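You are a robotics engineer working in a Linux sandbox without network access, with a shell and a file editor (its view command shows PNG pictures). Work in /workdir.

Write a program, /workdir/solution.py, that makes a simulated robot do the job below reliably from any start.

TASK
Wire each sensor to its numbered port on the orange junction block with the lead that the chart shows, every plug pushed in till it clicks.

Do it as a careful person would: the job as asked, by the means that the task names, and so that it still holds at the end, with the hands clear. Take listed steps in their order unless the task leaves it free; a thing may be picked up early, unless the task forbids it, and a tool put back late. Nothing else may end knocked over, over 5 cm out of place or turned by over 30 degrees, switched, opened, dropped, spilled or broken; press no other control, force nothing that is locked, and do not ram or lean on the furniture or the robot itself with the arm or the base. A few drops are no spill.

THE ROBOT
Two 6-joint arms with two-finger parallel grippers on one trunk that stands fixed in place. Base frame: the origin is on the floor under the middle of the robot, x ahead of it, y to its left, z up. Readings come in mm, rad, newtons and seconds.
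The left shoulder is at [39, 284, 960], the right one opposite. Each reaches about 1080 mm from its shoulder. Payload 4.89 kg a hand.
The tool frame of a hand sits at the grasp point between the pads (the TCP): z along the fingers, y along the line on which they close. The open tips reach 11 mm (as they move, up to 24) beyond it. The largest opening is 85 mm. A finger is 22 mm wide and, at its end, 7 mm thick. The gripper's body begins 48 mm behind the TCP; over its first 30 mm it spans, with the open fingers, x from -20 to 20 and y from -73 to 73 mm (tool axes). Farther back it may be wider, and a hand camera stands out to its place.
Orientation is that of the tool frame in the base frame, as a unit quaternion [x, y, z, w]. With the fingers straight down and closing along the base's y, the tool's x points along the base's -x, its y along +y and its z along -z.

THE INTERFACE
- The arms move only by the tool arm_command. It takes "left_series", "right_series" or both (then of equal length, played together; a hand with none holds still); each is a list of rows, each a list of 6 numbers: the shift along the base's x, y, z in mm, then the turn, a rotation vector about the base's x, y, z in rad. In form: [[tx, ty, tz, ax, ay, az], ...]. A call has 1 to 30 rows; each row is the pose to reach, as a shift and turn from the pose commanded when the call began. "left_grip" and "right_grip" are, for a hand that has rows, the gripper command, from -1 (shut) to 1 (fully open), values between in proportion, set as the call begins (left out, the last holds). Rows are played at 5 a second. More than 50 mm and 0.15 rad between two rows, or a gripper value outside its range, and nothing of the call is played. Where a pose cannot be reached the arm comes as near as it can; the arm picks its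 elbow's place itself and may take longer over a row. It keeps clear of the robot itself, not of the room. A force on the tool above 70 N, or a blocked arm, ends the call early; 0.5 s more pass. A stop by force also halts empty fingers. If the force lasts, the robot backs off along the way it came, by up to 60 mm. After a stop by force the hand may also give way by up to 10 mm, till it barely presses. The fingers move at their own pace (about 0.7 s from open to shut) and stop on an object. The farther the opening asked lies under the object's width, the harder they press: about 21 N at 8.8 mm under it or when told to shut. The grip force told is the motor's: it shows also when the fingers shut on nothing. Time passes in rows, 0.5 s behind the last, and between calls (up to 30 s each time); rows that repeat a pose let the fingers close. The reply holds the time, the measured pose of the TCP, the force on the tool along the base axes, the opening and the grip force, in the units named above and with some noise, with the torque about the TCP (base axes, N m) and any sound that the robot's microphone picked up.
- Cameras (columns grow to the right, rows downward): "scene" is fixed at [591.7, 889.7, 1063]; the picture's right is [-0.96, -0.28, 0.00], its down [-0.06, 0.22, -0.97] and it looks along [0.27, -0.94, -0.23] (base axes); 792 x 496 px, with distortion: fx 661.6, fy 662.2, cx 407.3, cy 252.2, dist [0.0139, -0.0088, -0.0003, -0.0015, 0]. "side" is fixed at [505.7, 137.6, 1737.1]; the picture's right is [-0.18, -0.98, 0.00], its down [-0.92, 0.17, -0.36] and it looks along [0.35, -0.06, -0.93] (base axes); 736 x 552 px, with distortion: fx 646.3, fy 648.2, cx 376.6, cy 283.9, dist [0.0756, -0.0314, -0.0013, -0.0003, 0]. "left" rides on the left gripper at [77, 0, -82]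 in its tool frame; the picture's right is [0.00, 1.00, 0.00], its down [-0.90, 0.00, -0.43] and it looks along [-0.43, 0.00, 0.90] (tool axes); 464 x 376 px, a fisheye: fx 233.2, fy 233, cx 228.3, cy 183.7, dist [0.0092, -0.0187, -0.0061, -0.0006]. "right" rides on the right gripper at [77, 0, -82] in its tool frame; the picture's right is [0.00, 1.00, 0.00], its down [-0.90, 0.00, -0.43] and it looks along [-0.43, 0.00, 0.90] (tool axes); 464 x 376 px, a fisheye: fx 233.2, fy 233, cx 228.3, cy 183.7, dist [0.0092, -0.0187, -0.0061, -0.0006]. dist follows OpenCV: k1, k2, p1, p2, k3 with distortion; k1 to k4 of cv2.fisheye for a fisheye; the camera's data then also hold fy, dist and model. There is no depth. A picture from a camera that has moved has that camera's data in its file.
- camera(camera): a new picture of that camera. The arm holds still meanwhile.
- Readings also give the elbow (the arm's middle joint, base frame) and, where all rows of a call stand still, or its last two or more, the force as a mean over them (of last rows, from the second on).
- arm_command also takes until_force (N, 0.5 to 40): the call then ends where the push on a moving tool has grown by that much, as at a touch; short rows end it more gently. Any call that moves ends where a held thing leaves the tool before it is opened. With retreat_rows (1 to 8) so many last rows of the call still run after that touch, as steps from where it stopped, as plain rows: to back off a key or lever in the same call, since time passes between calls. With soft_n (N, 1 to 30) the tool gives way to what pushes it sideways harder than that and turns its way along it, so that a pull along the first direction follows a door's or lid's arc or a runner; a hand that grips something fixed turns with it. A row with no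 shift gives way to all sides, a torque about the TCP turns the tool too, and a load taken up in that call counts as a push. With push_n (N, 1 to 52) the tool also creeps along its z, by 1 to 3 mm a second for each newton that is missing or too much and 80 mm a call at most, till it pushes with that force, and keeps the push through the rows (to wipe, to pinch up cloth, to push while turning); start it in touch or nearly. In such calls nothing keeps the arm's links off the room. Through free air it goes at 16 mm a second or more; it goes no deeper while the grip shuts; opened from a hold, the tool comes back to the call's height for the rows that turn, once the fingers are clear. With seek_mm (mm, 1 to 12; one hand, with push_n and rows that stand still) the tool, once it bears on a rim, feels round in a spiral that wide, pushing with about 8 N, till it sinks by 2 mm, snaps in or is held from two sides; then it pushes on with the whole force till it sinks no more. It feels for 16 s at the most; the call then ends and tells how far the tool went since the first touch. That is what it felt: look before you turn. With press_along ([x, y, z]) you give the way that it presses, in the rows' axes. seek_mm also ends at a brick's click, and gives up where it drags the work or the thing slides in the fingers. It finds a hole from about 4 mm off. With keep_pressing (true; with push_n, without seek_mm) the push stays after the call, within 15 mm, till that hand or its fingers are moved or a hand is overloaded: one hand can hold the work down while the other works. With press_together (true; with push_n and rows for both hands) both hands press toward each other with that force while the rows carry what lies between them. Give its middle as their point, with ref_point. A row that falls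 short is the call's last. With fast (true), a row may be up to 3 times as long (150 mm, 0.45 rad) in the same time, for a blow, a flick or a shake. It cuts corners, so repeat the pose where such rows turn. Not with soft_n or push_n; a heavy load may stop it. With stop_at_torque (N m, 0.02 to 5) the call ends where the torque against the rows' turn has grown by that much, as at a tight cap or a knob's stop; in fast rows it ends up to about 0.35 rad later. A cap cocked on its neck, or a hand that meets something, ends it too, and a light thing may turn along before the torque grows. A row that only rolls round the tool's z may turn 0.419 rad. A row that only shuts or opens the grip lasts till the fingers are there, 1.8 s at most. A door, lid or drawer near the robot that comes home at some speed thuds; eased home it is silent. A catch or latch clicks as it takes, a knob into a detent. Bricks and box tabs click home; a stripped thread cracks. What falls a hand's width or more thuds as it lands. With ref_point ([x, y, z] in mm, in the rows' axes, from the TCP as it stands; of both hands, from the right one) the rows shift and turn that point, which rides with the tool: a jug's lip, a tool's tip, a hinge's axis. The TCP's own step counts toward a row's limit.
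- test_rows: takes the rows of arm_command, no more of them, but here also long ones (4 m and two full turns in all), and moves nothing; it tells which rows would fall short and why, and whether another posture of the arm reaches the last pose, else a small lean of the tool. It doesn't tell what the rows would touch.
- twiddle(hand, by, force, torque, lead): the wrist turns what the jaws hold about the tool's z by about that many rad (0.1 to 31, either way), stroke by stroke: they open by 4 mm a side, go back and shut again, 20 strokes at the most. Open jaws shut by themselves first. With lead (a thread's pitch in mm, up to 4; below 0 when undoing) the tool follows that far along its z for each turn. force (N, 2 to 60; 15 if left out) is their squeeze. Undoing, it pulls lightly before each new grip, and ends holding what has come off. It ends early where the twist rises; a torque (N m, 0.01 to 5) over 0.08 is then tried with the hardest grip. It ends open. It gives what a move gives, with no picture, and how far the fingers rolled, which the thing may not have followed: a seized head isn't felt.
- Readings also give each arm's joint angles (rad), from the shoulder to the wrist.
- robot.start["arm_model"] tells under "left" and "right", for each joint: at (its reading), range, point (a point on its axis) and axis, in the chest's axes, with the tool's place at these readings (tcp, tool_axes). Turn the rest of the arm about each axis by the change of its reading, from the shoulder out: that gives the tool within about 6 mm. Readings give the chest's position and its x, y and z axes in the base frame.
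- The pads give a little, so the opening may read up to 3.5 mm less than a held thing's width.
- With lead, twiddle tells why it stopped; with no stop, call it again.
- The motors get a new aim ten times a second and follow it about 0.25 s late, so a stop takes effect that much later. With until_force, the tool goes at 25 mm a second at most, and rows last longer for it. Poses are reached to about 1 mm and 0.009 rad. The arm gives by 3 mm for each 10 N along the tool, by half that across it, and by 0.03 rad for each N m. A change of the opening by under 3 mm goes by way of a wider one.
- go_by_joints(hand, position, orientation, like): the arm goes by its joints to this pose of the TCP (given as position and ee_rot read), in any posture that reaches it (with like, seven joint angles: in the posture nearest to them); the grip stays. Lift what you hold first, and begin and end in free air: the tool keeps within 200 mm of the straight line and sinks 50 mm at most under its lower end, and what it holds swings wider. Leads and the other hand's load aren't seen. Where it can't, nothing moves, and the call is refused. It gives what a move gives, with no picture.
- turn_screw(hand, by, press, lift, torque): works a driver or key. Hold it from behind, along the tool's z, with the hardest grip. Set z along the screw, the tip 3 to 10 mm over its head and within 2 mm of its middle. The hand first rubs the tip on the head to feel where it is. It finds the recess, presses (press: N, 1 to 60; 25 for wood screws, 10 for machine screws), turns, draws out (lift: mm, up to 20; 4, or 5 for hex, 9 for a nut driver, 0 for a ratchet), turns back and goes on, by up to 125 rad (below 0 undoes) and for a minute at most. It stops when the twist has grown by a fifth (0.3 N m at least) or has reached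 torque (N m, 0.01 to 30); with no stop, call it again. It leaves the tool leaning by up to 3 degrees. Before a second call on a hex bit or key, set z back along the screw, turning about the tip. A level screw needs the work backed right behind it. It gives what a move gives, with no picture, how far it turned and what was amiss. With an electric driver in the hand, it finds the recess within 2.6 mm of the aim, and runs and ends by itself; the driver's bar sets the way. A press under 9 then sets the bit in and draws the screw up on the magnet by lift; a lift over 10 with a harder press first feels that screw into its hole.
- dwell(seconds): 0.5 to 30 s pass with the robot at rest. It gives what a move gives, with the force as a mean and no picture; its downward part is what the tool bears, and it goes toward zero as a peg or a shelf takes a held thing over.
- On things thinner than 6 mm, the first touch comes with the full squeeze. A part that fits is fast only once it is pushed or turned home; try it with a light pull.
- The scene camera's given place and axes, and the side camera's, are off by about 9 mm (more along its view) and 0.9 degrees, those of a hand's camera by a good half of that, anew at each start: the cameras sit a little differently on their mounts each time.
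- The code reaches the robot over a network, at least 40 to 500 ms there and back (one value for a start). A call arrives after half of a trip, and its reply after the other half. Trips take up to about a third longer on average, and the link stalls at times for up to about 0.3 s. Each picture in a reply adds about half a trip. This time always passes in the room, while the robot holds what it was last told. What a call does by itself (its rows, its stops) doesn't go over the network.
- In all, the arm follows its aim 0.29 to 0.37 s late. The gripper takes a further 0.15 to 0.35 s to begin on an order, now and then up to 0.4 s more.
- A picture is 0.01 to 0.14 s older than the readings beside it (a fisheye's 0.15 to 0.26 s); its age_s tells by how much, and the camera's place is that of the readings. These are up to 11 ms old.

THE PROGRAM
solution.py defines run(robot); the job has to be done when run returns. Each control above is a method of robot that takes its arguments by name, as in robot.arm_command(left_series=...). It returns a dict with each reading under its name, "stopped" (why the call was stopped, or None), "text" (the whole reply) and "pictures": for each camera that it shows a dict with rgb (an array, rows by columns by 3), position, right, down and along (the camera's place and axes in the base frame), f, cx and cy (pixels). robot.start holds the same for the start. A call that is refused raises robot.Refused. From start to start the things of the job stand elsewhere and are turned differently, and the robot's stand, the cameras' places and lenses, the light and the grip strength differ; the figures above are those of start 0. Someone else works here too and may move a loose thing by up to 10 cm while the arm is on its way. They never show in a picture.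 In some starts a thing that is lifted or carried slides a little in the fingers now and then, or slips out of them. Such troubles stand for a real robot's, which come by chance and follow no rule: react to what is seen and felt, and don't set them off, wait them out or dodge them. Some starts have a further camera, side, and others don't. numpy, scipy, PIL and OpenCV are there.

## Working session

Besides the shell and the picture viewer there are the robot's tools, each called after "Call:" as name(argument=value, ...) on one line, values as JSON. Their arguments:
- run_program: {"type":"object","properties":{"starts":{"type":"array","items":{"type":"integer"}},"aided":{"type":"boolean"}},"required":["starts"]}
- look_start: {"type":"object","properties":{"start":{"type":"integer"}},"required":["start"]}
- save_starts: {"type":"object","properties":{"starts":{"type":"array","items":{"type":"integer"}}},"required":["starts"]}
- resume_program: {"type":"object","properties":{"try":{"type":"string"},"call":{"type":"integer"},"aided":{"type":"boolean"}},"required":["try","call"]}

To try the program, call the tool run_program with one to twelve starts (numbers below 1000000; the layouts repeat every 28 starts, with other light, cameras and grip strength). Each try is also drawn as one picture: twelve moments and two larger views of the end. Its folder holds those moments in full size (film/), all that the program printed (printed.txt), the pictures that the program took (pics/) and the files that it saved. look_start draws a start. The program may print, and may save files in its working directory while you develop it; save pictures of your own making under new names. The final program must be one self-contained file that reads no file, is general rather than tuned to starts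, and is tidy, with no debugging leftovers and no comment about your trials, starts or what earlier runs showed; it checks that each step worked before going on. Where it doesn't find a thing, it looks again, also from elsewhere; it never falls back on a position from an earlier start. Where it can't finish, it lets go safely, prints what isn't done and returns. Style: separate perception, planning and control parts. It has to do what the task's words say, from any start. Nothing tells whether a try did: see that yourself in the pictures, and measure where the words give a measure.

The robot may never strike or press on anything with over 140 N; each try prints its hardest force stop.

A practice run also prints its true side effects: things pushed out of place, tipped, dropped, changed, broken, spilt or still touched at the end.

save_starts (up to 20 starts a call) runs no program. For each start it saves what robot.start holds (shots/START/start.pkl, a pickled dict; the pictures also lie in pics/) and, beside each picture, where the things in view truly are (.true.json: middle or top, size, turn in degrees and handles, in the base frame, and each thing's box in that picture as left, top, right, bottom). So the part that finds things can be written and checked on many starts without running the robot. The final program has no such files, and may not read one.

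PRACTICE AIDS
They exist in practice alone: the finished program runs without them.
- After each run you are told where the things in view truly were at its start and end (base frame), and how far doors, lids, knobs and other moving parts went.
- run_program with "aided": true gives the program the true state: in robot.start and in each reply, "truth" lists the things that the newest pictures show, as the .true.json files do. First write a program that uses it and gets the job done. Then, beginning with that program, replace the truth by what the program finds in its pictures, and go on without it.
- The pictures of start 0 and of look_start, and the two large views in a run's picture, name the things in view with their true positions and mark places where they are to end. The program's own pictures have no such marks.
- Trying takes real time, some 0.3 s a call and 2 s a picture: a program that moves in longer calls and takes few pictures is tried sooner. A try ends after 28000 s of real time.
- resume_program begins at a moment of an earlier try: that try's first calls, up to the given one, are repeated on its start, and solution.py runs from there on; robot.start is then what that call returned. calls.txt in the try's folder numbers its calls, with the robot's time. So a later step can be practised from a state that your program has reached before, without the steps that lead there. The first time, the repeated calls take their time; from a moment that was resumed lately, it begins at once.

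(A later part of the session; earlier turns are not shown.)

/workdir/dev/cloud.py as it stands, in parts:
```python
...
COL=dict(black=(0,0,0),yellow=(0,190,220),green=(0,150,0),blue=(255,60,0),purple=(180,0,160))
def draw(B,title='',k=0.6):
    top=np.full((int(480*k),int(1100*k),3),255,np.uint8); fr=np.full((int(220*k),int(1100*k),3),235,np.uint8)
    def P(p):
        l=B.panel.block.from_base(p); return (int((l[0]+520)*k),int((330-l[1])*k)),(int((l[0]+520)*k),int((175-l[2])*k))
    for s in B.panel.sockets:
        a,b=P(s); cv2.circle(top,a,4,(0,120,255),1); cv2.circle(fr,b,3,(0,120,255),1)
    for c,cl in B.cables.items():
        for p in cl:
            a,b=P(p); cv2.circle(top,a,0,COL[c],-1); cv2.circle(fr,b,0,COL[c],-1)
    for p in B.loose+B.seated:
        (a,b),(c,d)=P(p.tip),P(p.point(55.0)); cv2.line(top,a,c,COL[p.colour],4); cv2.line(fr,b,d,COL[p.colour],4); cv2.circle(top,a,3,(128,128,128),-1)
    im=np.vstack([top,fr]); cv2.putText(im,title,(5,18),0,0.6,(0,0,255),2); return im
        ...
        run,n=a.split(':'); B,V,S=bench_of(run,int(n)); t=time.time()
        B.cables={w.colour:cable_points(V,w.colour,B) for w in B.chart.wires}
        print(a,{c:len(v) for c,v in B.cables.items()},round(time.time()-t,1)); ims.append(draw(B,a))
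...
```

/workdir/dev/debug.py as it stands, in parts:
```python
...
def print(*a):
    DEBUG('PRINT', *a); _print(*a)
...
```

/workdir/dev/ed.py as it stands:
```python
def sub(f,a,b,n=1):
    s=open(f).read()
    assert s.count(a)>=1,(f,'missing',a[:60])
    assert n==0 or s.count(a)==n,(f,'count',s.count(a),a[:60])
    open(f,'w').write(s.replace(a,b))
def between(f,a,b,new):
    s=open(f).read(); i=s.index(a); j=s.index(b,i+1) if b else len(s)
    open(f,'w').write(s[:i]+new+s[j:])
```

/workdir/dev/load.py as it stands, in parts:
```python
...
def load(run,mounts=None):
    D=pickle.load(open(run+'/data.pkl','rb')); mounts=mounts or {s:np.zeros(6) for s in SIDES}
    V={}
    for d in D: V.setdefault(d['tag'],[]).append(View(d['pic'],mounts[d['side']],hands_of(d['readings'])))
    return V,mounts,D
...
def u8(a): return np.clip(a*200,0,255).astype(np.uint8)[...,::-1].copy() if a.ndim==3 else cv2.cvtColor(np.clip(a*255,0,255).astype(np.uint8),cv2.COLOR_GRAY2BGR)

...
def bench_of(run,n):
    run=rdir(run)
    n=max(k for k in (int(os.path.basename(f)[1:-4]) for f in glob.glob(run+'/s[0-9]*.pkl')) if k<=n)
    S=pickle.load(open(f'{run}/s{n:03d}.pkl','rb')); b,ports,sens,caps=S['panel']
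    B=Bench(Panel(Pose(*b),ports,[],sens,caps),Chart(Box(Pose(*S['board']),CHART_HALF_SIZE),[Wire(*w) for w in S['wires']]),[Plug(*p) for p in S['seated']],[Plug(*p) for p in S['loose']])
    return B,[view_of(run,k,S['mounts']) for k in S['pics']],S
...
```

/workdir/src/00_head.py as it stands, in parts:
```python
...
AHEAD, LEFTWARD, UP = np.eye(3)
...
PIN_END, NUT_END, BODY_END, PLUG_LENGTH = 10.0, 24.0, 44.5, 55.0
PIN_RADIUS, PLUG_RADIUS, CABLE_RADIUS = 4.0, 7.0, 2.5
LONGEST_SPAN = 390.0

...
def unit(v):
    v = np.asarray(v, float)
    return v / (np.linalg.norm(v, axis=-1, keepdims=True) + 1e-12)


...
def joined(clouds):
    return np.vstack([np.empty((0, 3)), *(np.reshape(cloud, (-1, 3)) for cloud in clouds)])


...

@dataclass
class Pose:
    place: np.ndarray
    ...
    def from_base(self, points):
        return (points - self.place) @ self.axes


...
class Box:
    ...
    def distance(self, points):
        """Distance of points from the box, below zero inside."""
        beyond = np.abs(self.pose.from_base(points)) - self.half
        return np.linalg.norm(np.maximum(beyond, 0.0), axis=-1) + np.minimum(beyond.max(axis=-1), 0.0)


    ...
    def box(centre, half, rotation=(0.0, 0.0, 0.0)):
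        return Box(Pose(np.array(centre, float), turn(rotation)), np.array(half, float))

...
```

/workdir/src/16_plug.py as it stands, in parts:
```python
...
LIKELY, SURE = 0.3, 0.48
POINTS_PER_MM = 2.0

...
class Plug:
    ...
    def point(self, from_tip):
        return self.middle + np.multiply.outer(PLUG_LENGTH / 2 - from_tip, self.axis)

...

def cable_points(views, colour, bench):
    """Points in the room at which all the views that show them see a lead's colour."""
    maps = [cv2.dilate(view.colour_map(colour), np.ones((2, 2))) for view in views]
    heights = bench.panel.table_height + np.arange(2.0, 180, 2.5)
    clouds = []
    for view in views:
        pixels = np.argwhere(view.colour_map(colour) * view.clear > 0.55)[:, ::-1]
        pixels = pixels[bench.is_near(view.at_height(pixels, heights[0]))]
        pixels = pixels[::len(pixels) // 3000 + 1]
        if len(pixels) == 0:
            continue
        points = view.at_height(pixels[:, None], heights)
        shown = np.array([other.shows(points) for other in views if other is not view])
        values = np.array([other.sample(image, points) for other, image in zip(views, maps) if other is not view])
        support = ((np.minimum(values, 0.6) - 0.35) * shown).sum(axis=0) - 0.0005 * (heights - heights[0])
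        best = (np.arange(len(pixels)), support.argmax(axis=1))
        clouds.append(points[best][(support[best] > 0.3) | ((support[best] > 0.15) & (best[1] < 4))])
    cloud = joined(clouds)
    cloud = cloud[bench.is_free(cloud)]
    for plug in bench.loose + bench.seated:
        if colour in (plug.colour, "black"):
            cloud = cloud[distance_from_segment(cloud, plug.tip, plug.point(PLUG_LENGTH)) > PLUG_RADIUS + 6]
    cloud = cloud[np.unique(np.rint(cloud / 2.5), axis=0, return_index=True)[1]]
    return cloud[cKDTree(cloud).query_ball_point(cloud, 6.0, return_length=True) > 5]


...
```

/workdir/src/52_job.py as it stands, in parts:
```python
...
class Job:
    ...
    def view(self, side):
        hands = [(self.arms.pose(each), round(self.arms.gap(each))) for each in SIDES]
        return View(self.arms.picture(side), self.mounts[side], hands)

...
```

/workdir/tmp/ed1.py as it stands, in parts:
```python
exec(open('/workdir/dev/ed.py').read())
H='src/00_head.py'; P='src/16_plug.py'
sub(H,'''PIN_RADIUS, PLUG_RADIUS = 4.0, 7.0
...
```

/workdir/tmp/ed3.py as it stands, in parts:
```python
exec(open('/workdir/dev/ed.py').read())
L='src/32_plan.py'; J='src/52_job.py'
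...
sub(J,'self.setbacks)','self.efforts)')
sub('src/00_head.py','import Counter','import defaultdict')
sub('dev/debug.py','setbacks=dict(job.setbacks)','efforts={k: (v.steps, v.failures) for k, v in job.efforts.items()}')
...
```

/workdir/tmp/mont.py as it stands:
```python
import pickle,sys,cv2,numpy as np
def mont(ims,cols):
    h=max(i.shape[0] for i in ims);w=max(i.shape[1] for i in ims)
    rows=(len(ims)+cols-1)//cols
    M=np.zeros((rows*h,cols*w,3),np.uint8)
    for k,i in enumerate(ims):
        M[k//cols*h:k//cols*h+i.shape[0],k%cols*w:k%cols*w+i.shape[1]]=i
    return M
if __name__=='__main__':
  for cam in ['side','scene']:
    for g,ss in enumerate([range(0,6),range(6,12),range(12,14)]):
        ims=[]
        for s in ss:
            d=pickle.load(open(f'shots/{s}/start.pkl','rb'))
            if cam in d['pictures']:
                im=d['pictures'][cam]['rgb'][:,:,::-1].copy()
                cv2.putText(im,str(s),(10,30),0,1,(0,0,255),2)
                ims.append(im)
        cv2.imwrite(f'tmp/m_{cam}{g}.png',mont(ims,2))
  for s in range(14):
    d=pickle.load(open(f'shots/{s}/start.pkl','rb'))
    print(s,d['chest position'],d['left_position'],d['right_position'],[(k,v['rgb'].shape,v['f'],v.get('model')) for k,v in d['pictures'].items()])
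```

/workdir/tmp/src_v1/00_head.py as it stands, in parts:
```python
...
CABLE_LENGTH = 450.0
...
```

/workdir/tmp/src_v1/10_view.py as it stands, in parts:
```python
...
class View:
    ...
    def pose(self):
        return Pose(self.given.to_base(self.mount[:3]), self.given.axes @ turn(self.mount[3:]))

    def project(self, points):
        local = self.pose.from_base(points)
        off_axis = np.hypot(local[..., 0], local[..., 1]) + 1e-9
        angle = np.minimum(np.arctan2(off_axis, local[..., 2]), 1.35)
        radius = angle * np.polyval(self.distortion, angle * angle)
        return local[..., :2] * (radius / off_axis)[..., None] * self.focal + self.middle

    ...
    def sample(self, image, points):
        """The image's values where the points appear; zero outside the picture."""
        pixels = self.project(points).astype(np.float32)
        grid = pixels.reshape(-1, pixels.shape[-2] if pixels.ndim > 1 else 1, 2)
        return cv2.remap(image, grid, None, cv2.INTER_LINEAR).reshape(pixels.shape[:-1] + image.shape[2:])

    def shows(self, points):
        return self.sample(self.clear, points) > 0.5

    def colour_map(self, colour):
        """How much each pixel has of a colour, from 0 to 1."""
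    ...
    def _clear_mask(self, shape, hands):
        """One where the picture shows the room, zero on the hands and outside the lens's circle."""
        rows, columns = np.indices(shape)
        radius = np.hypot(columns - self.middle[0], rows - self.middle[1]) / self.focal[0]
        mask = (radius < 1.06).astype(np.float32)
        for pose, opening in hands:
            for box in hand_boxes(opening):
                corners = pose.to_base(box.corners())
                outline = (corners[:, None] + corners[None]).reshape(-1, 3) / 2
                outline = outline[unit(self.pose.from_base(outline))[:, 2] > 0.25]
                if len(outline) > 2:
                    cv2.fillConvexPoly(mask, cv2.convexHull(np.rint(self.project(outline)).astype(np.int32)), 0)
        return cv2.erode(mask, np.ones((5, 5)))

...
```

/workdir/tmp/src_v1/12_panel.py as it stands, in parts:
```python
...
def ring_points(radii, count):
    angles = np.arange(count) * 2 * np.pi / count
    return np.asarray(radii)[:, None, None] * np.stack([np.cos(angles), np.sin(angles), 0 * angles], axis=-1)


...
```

View /workdir/tmp/a.png

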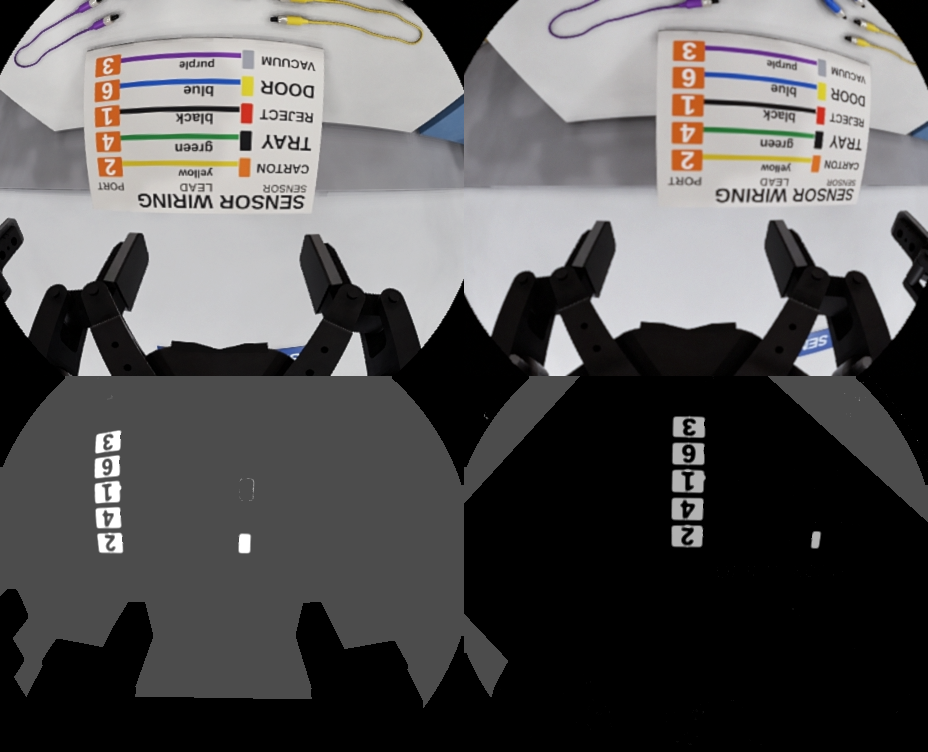

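```bash
cd /workdir && cp -r src tmp/src_v2 && cat > tmp/ed4.py <<'EOF'
exec(open('/workdir/dev/ed.py').read())
P='src/16_plug.py'
sub('src/10_view.py','if len(outline) > 2:','if len(outline) > 2 and box.distance(pose.from_base(self.given.place)) > 25:')
between(P,'def cable_points','@dataclass\nclass Bench','''def trace_cable(views, plug, length, table_height):
    """The course of a cable from its plug on: the smooth line on which the views agree best, as far as they show it."""
    maps = [cv2.GaussianBlur(view.colour_map(plug.colour), (0, 0), 0.8) for view in views]
    bends = np.vstack([np.zeros(3), *ring_points([0.09, 0.25, 0.5], 8)])
    paths, directions = plug.point(PLUG_LENGTH)[None, None], -plug.axis[None]
    totals = np.zeros((1, 1))
    for _ in range(int(length / TRACE_STEP)):
        sideways = unit(np.cross(directions, UP + 0.01 * AHEAD))
        steps = TRACE_STEP * unit(directions[:, None] + bends @ np.stack([sideways, np.cross(directions, sideways), directions], 1))
        points = paths[:, -1, None] + steps
        points[..., 2] = np.maximum(points[..., 2], table_height + CABLE_RADIUS)
        shown = np.array([view.shows(points) for view in views])
        values = np.array([view.sample(image, points) for view, image in zip(views, maps)])
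        support = ((values - 0.4) * shown).sum(axis=0) / (shown.sum(axis=0) + 1)
        scores = totals[:, -1:] + support - 0.6 * np.square(bends).sum(axis=1) + 0.04 * (points[..., 2] < table_height + 3)
        order = np.argsort(-scores.ravel())
        points = points.reshape(-1, 3)
        kept = order[np.sort(np.unique(np.rint(points[order] / 1.5), axis=0, return_index=True)[1])[:150]]
        parents = kept // len(bends)
        directions = unit(points[kept] - paths[parents, -1])
        paths = np.concatenate([paths[parents], points[kept, None]], axis=1)
        totals = np.column_stack([totals[parents], scores.ravel()[kept]])
    return paths[0, :np.argmax(totals[0]) + 1]


''')
sub(P,'POINTS_PER_MM = 2.0','TRACE_STEP = 8.0')
sub('src/00_head.py','LONGEST_SPAN = 390.0','CABLE_LENGTH, LONGEST_SPAN = 480.0, 390.0')
sub('dev/cloud.py',"B.cables={w.colour:cable_points(V,w.colour,B) for w in B.chart.wires}","B.cables={w.colour:joined(trace_cable(V,p,CABLE_LENGTH*float(os.environ.get('F',0.53)),B.panel.table_height) for p in B.loose+B.seated if p.colour==w.colour) for w in B.chart.wires}")
sub('dev/cloud.py',"cv2.circle(top,a,0,COL[c],-1); cv2.circle(fr,b,0,COL[c],-1)","cv2.circle(top,a,1,COL[c],-1); cv2.circle(fr,b,1,COL[c],-1)")
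EOF
python3 tmp/ed4.py; python3 dev/cloud.py 009_start0:120 009_start0:291 009_start2:225 009_start5:205 009_start5:284 009_start4:376
```

```text
009_start0:120 {'purple': 44, 'blue': 64, 'black': 64, 'green': 41, 'yellow': 64} 1.9
009_start0:291 {'purple': 53, 'blue': 64, 'black': 64, 'green': 61, 'yellow': 64} 2.7
009_start2:225 {'purple': 48, 'blue': 64, 'black': 64, 'green': 22, 'yellow': 64} 1.9
009_start5:205 {'purple': 64, 'blue': 64, 'black': 64, 'green': 28, 'yellow': 64} 2.0
009_start5:284 {'purple': 63, 'blue': 64, 'black': 64, 'green': 55, 'yellow': 64} 2.0
009_start4:376 {'purple': 64, 'blue': 62, 'black': 35, 'green': 41, 'yellow': 64} 2.0
```

View /workdir/tmp/a.png

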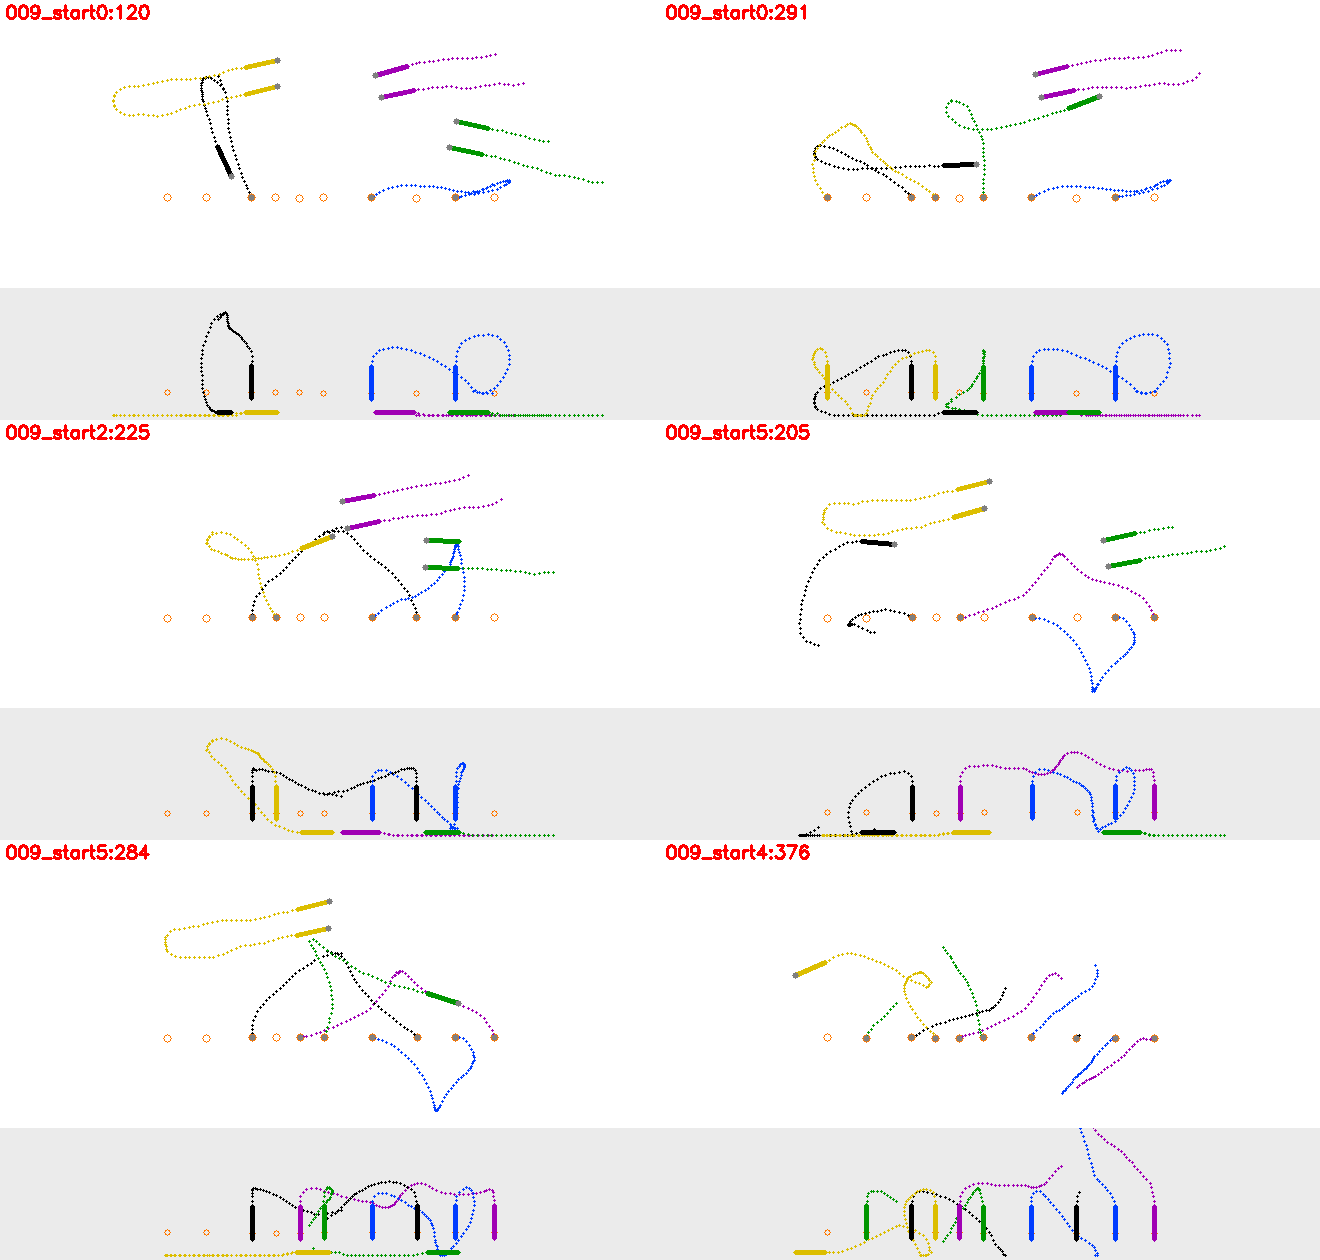

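```bash
cd /workdir && cat > tmp/t5.py <<'EOF'
exec(open('/workdir/dev/load.py').read())
ims=[]
for r,n,ks,c in (('009_start4',376,(2,3,5),'blue'),('009_start2',225,(1,3,5),'green')):
    B,V,S=bench_of(r,n); print(S['pics'],S['mounts'])
    ims+=[u8(V[k].rgb)[:260] for k in ks]+[u8(V[k].colour_map(c)*0.7+0.3*V[k].clear)[:260] for k in ks]
cv2.imwrite('tmp/a.png',mont(ims,3))
EOF
python3 tmp/t5.py
```

```text
[343, 344, 346, 347, 349, 350] {'left': array([-7.87, -2.05, -1.91, -0.01,  0.01,  0.  ]), 'right': array([-0.81, -0.68, -1.42, -0.01,  0.01,  0.  ])}
[218, 219, 221, 222, 224, 225] {'left': array([ 2.26, -0.75,  7.94, -0.01,  0.01,  0.01]), 'right': array([ 3.94, -4.04, -1.06, -0.01, -0.01,  0.01])}
```

View /workdir/tmp/a.png

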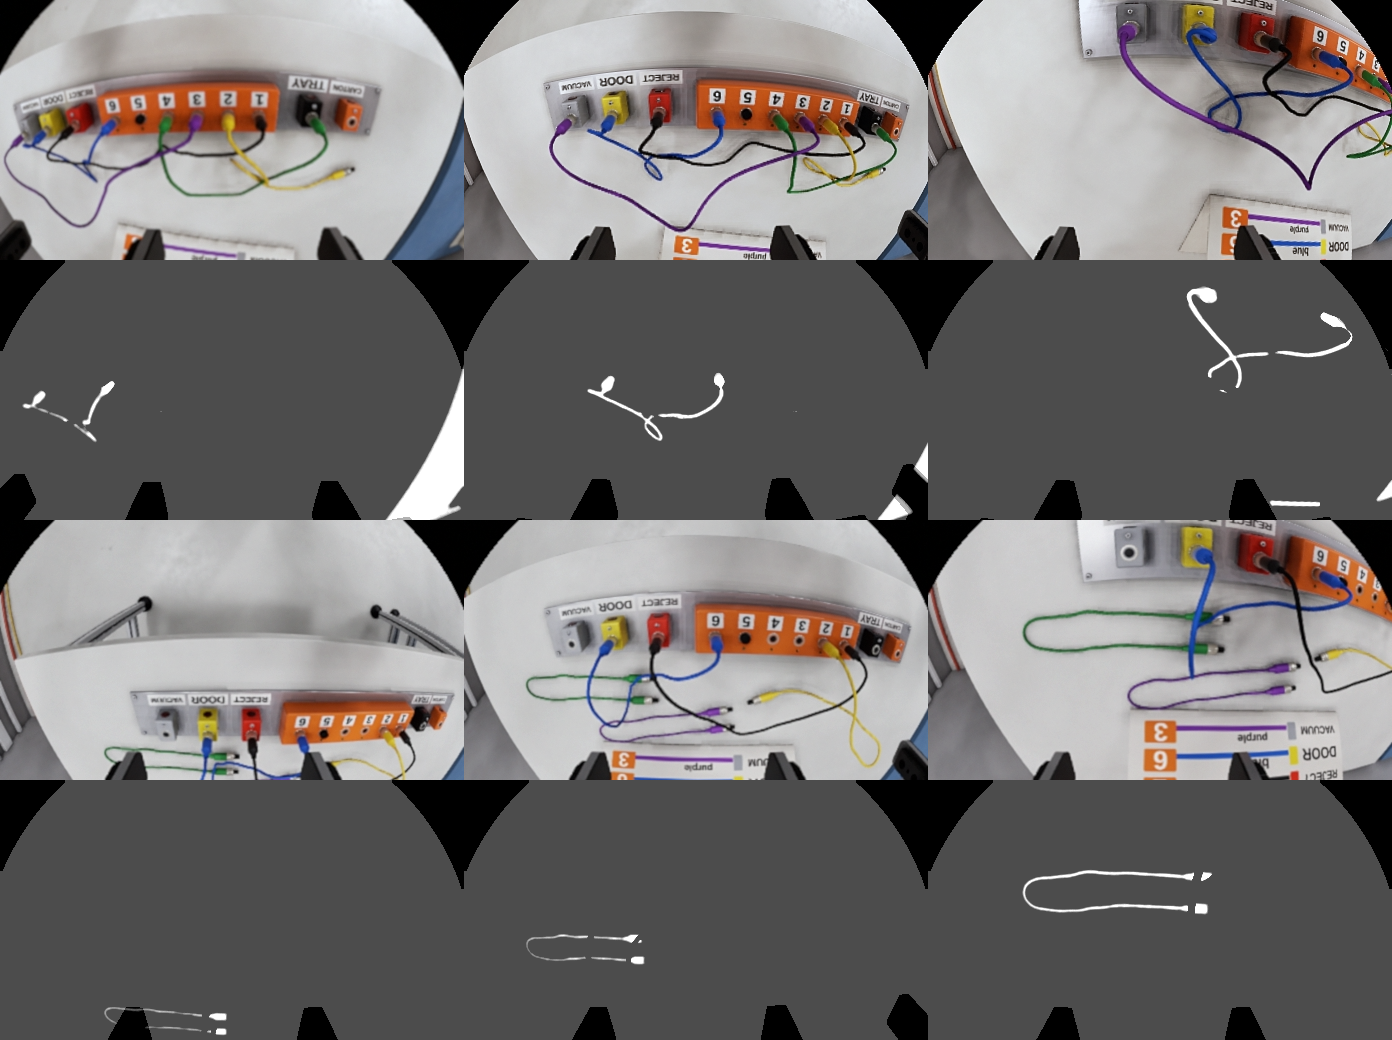

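```bash
cd /workdir && cat > tmp/t5.py <<'EOF'
exec(open('/workdir/dev/load.py').read())
B,V,S=bench_of('009_start4',376)
T=[trace_cable(V[3::2]+V[1:2],p,250,B.panel.table_height) for p in B.seated if p.colour in('blue','purple')]
ims=[]
for v in V:
    im=cv2.resize(u8(v.rgb),None,fx=2,fy=2)
    for q in v.project(joined(T+[B.panel.sockets])): cv2.circle(im,tuple(int(x*2+1) for x in q),1,(0,0,255),-1)
    y=int(max(0,min(v.project(B.panel.block.place)[1]*2-110,400))); ims.append(im[y:y+330,:690])
cv2.imwrite('tmp/a.png',mont(ims,2))
EOF
python3 tmp/t5.py
```

```text
(no output)
```

View /workdir/tmp/a.png

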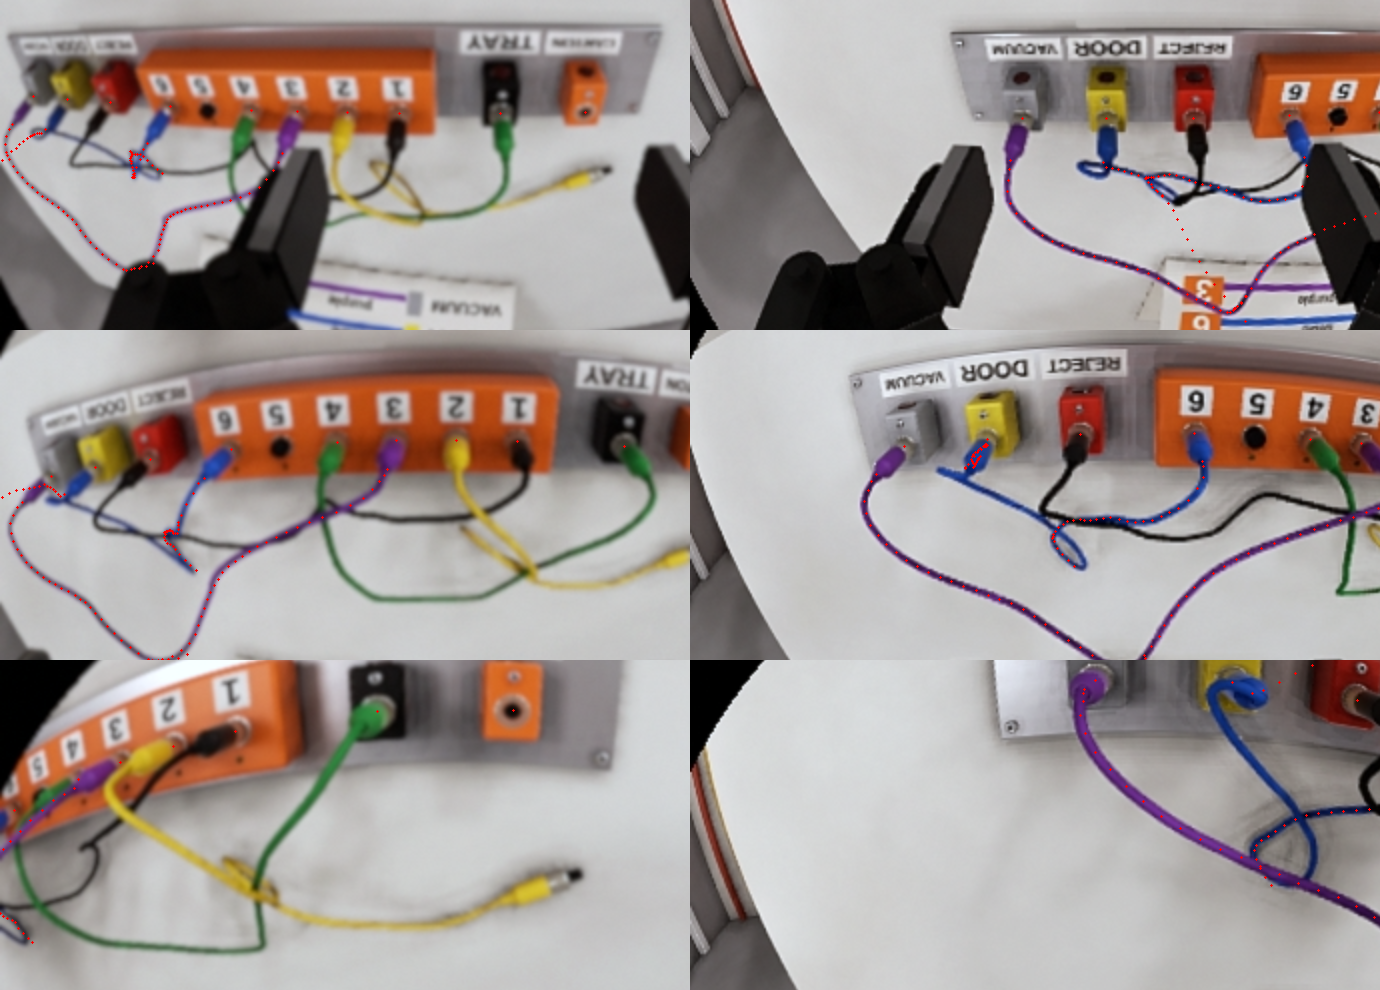

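```bash
cd /workdir && cat > tmp/ed5.py <<'EOF'
exec(open('/workdir/dev/ed.py').read())
P='src/16_plug.py'
sub(P,'maps = [cv2.GaussianBlur(view.colour_map(plug.colour), (0, 0), 0.8) for view in views]','maps = [np.sqrt(cv2.GaussianBlur(view.colour_map(plug.colour), (0, 0), 0.7)) for view in views]')
sub(P,'[0.09, 0.25, 0.5]','[0.09, 0.22, 0.4, 0.65]')
sub(P,'''        values = np.array([view.sample(image, points) for view, image in zip(views, maps)])
        support = ((values - 0.4) * shown).sum(axis=0) / (shown.sum(axis=0) + 1)
''','''        values = np.array([view.sample(image, points) for view, image in zip(views, maps)]) * shown
        support = ((values - 0.27 * shown).sum(axis=0) - 0.73 * values.max(axis=0) - 0.1) / (shown.sum(axis=0) + 1)
''')
sub(P,'0.6 * np.square(bends)','0.35 * np.square(bends)')
EOF
python3 tmp/ed5.py; python3 dev/cloud.py 009_start2:225 009_start5:205 009_start4:376 009_start1:122 009_start5:396 009_start0:340
```

```text
009_start2:225 {'purple': 64, 'blue': 64, 'black': 64, 'green': 53, 'yellow': 64} 2.3
009_start5:205 {'purple': 64, 'blue': 64, 'black': 64, 'green': 56, 'yellow': 64} 2.3
009_start4:376 {'purple': 64, 'blue': 35, 'black': 64, 'green': 63, 'yellow': 64} 2.2
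009_start1:122 {'purple': 64, 'blue': 32, 'black': 64, 'green': 64, 'yellow': 64} 2.8
009_start5:396 {'purple': 32, 'blue': 64, 'black': 64, 'green': 32, 'yellow': 64} 2.6
009_start0:340 {'purple': 64, 'blue': 64, 'black': 64, 'green': 38, 'yellow': 64} 3.2
```

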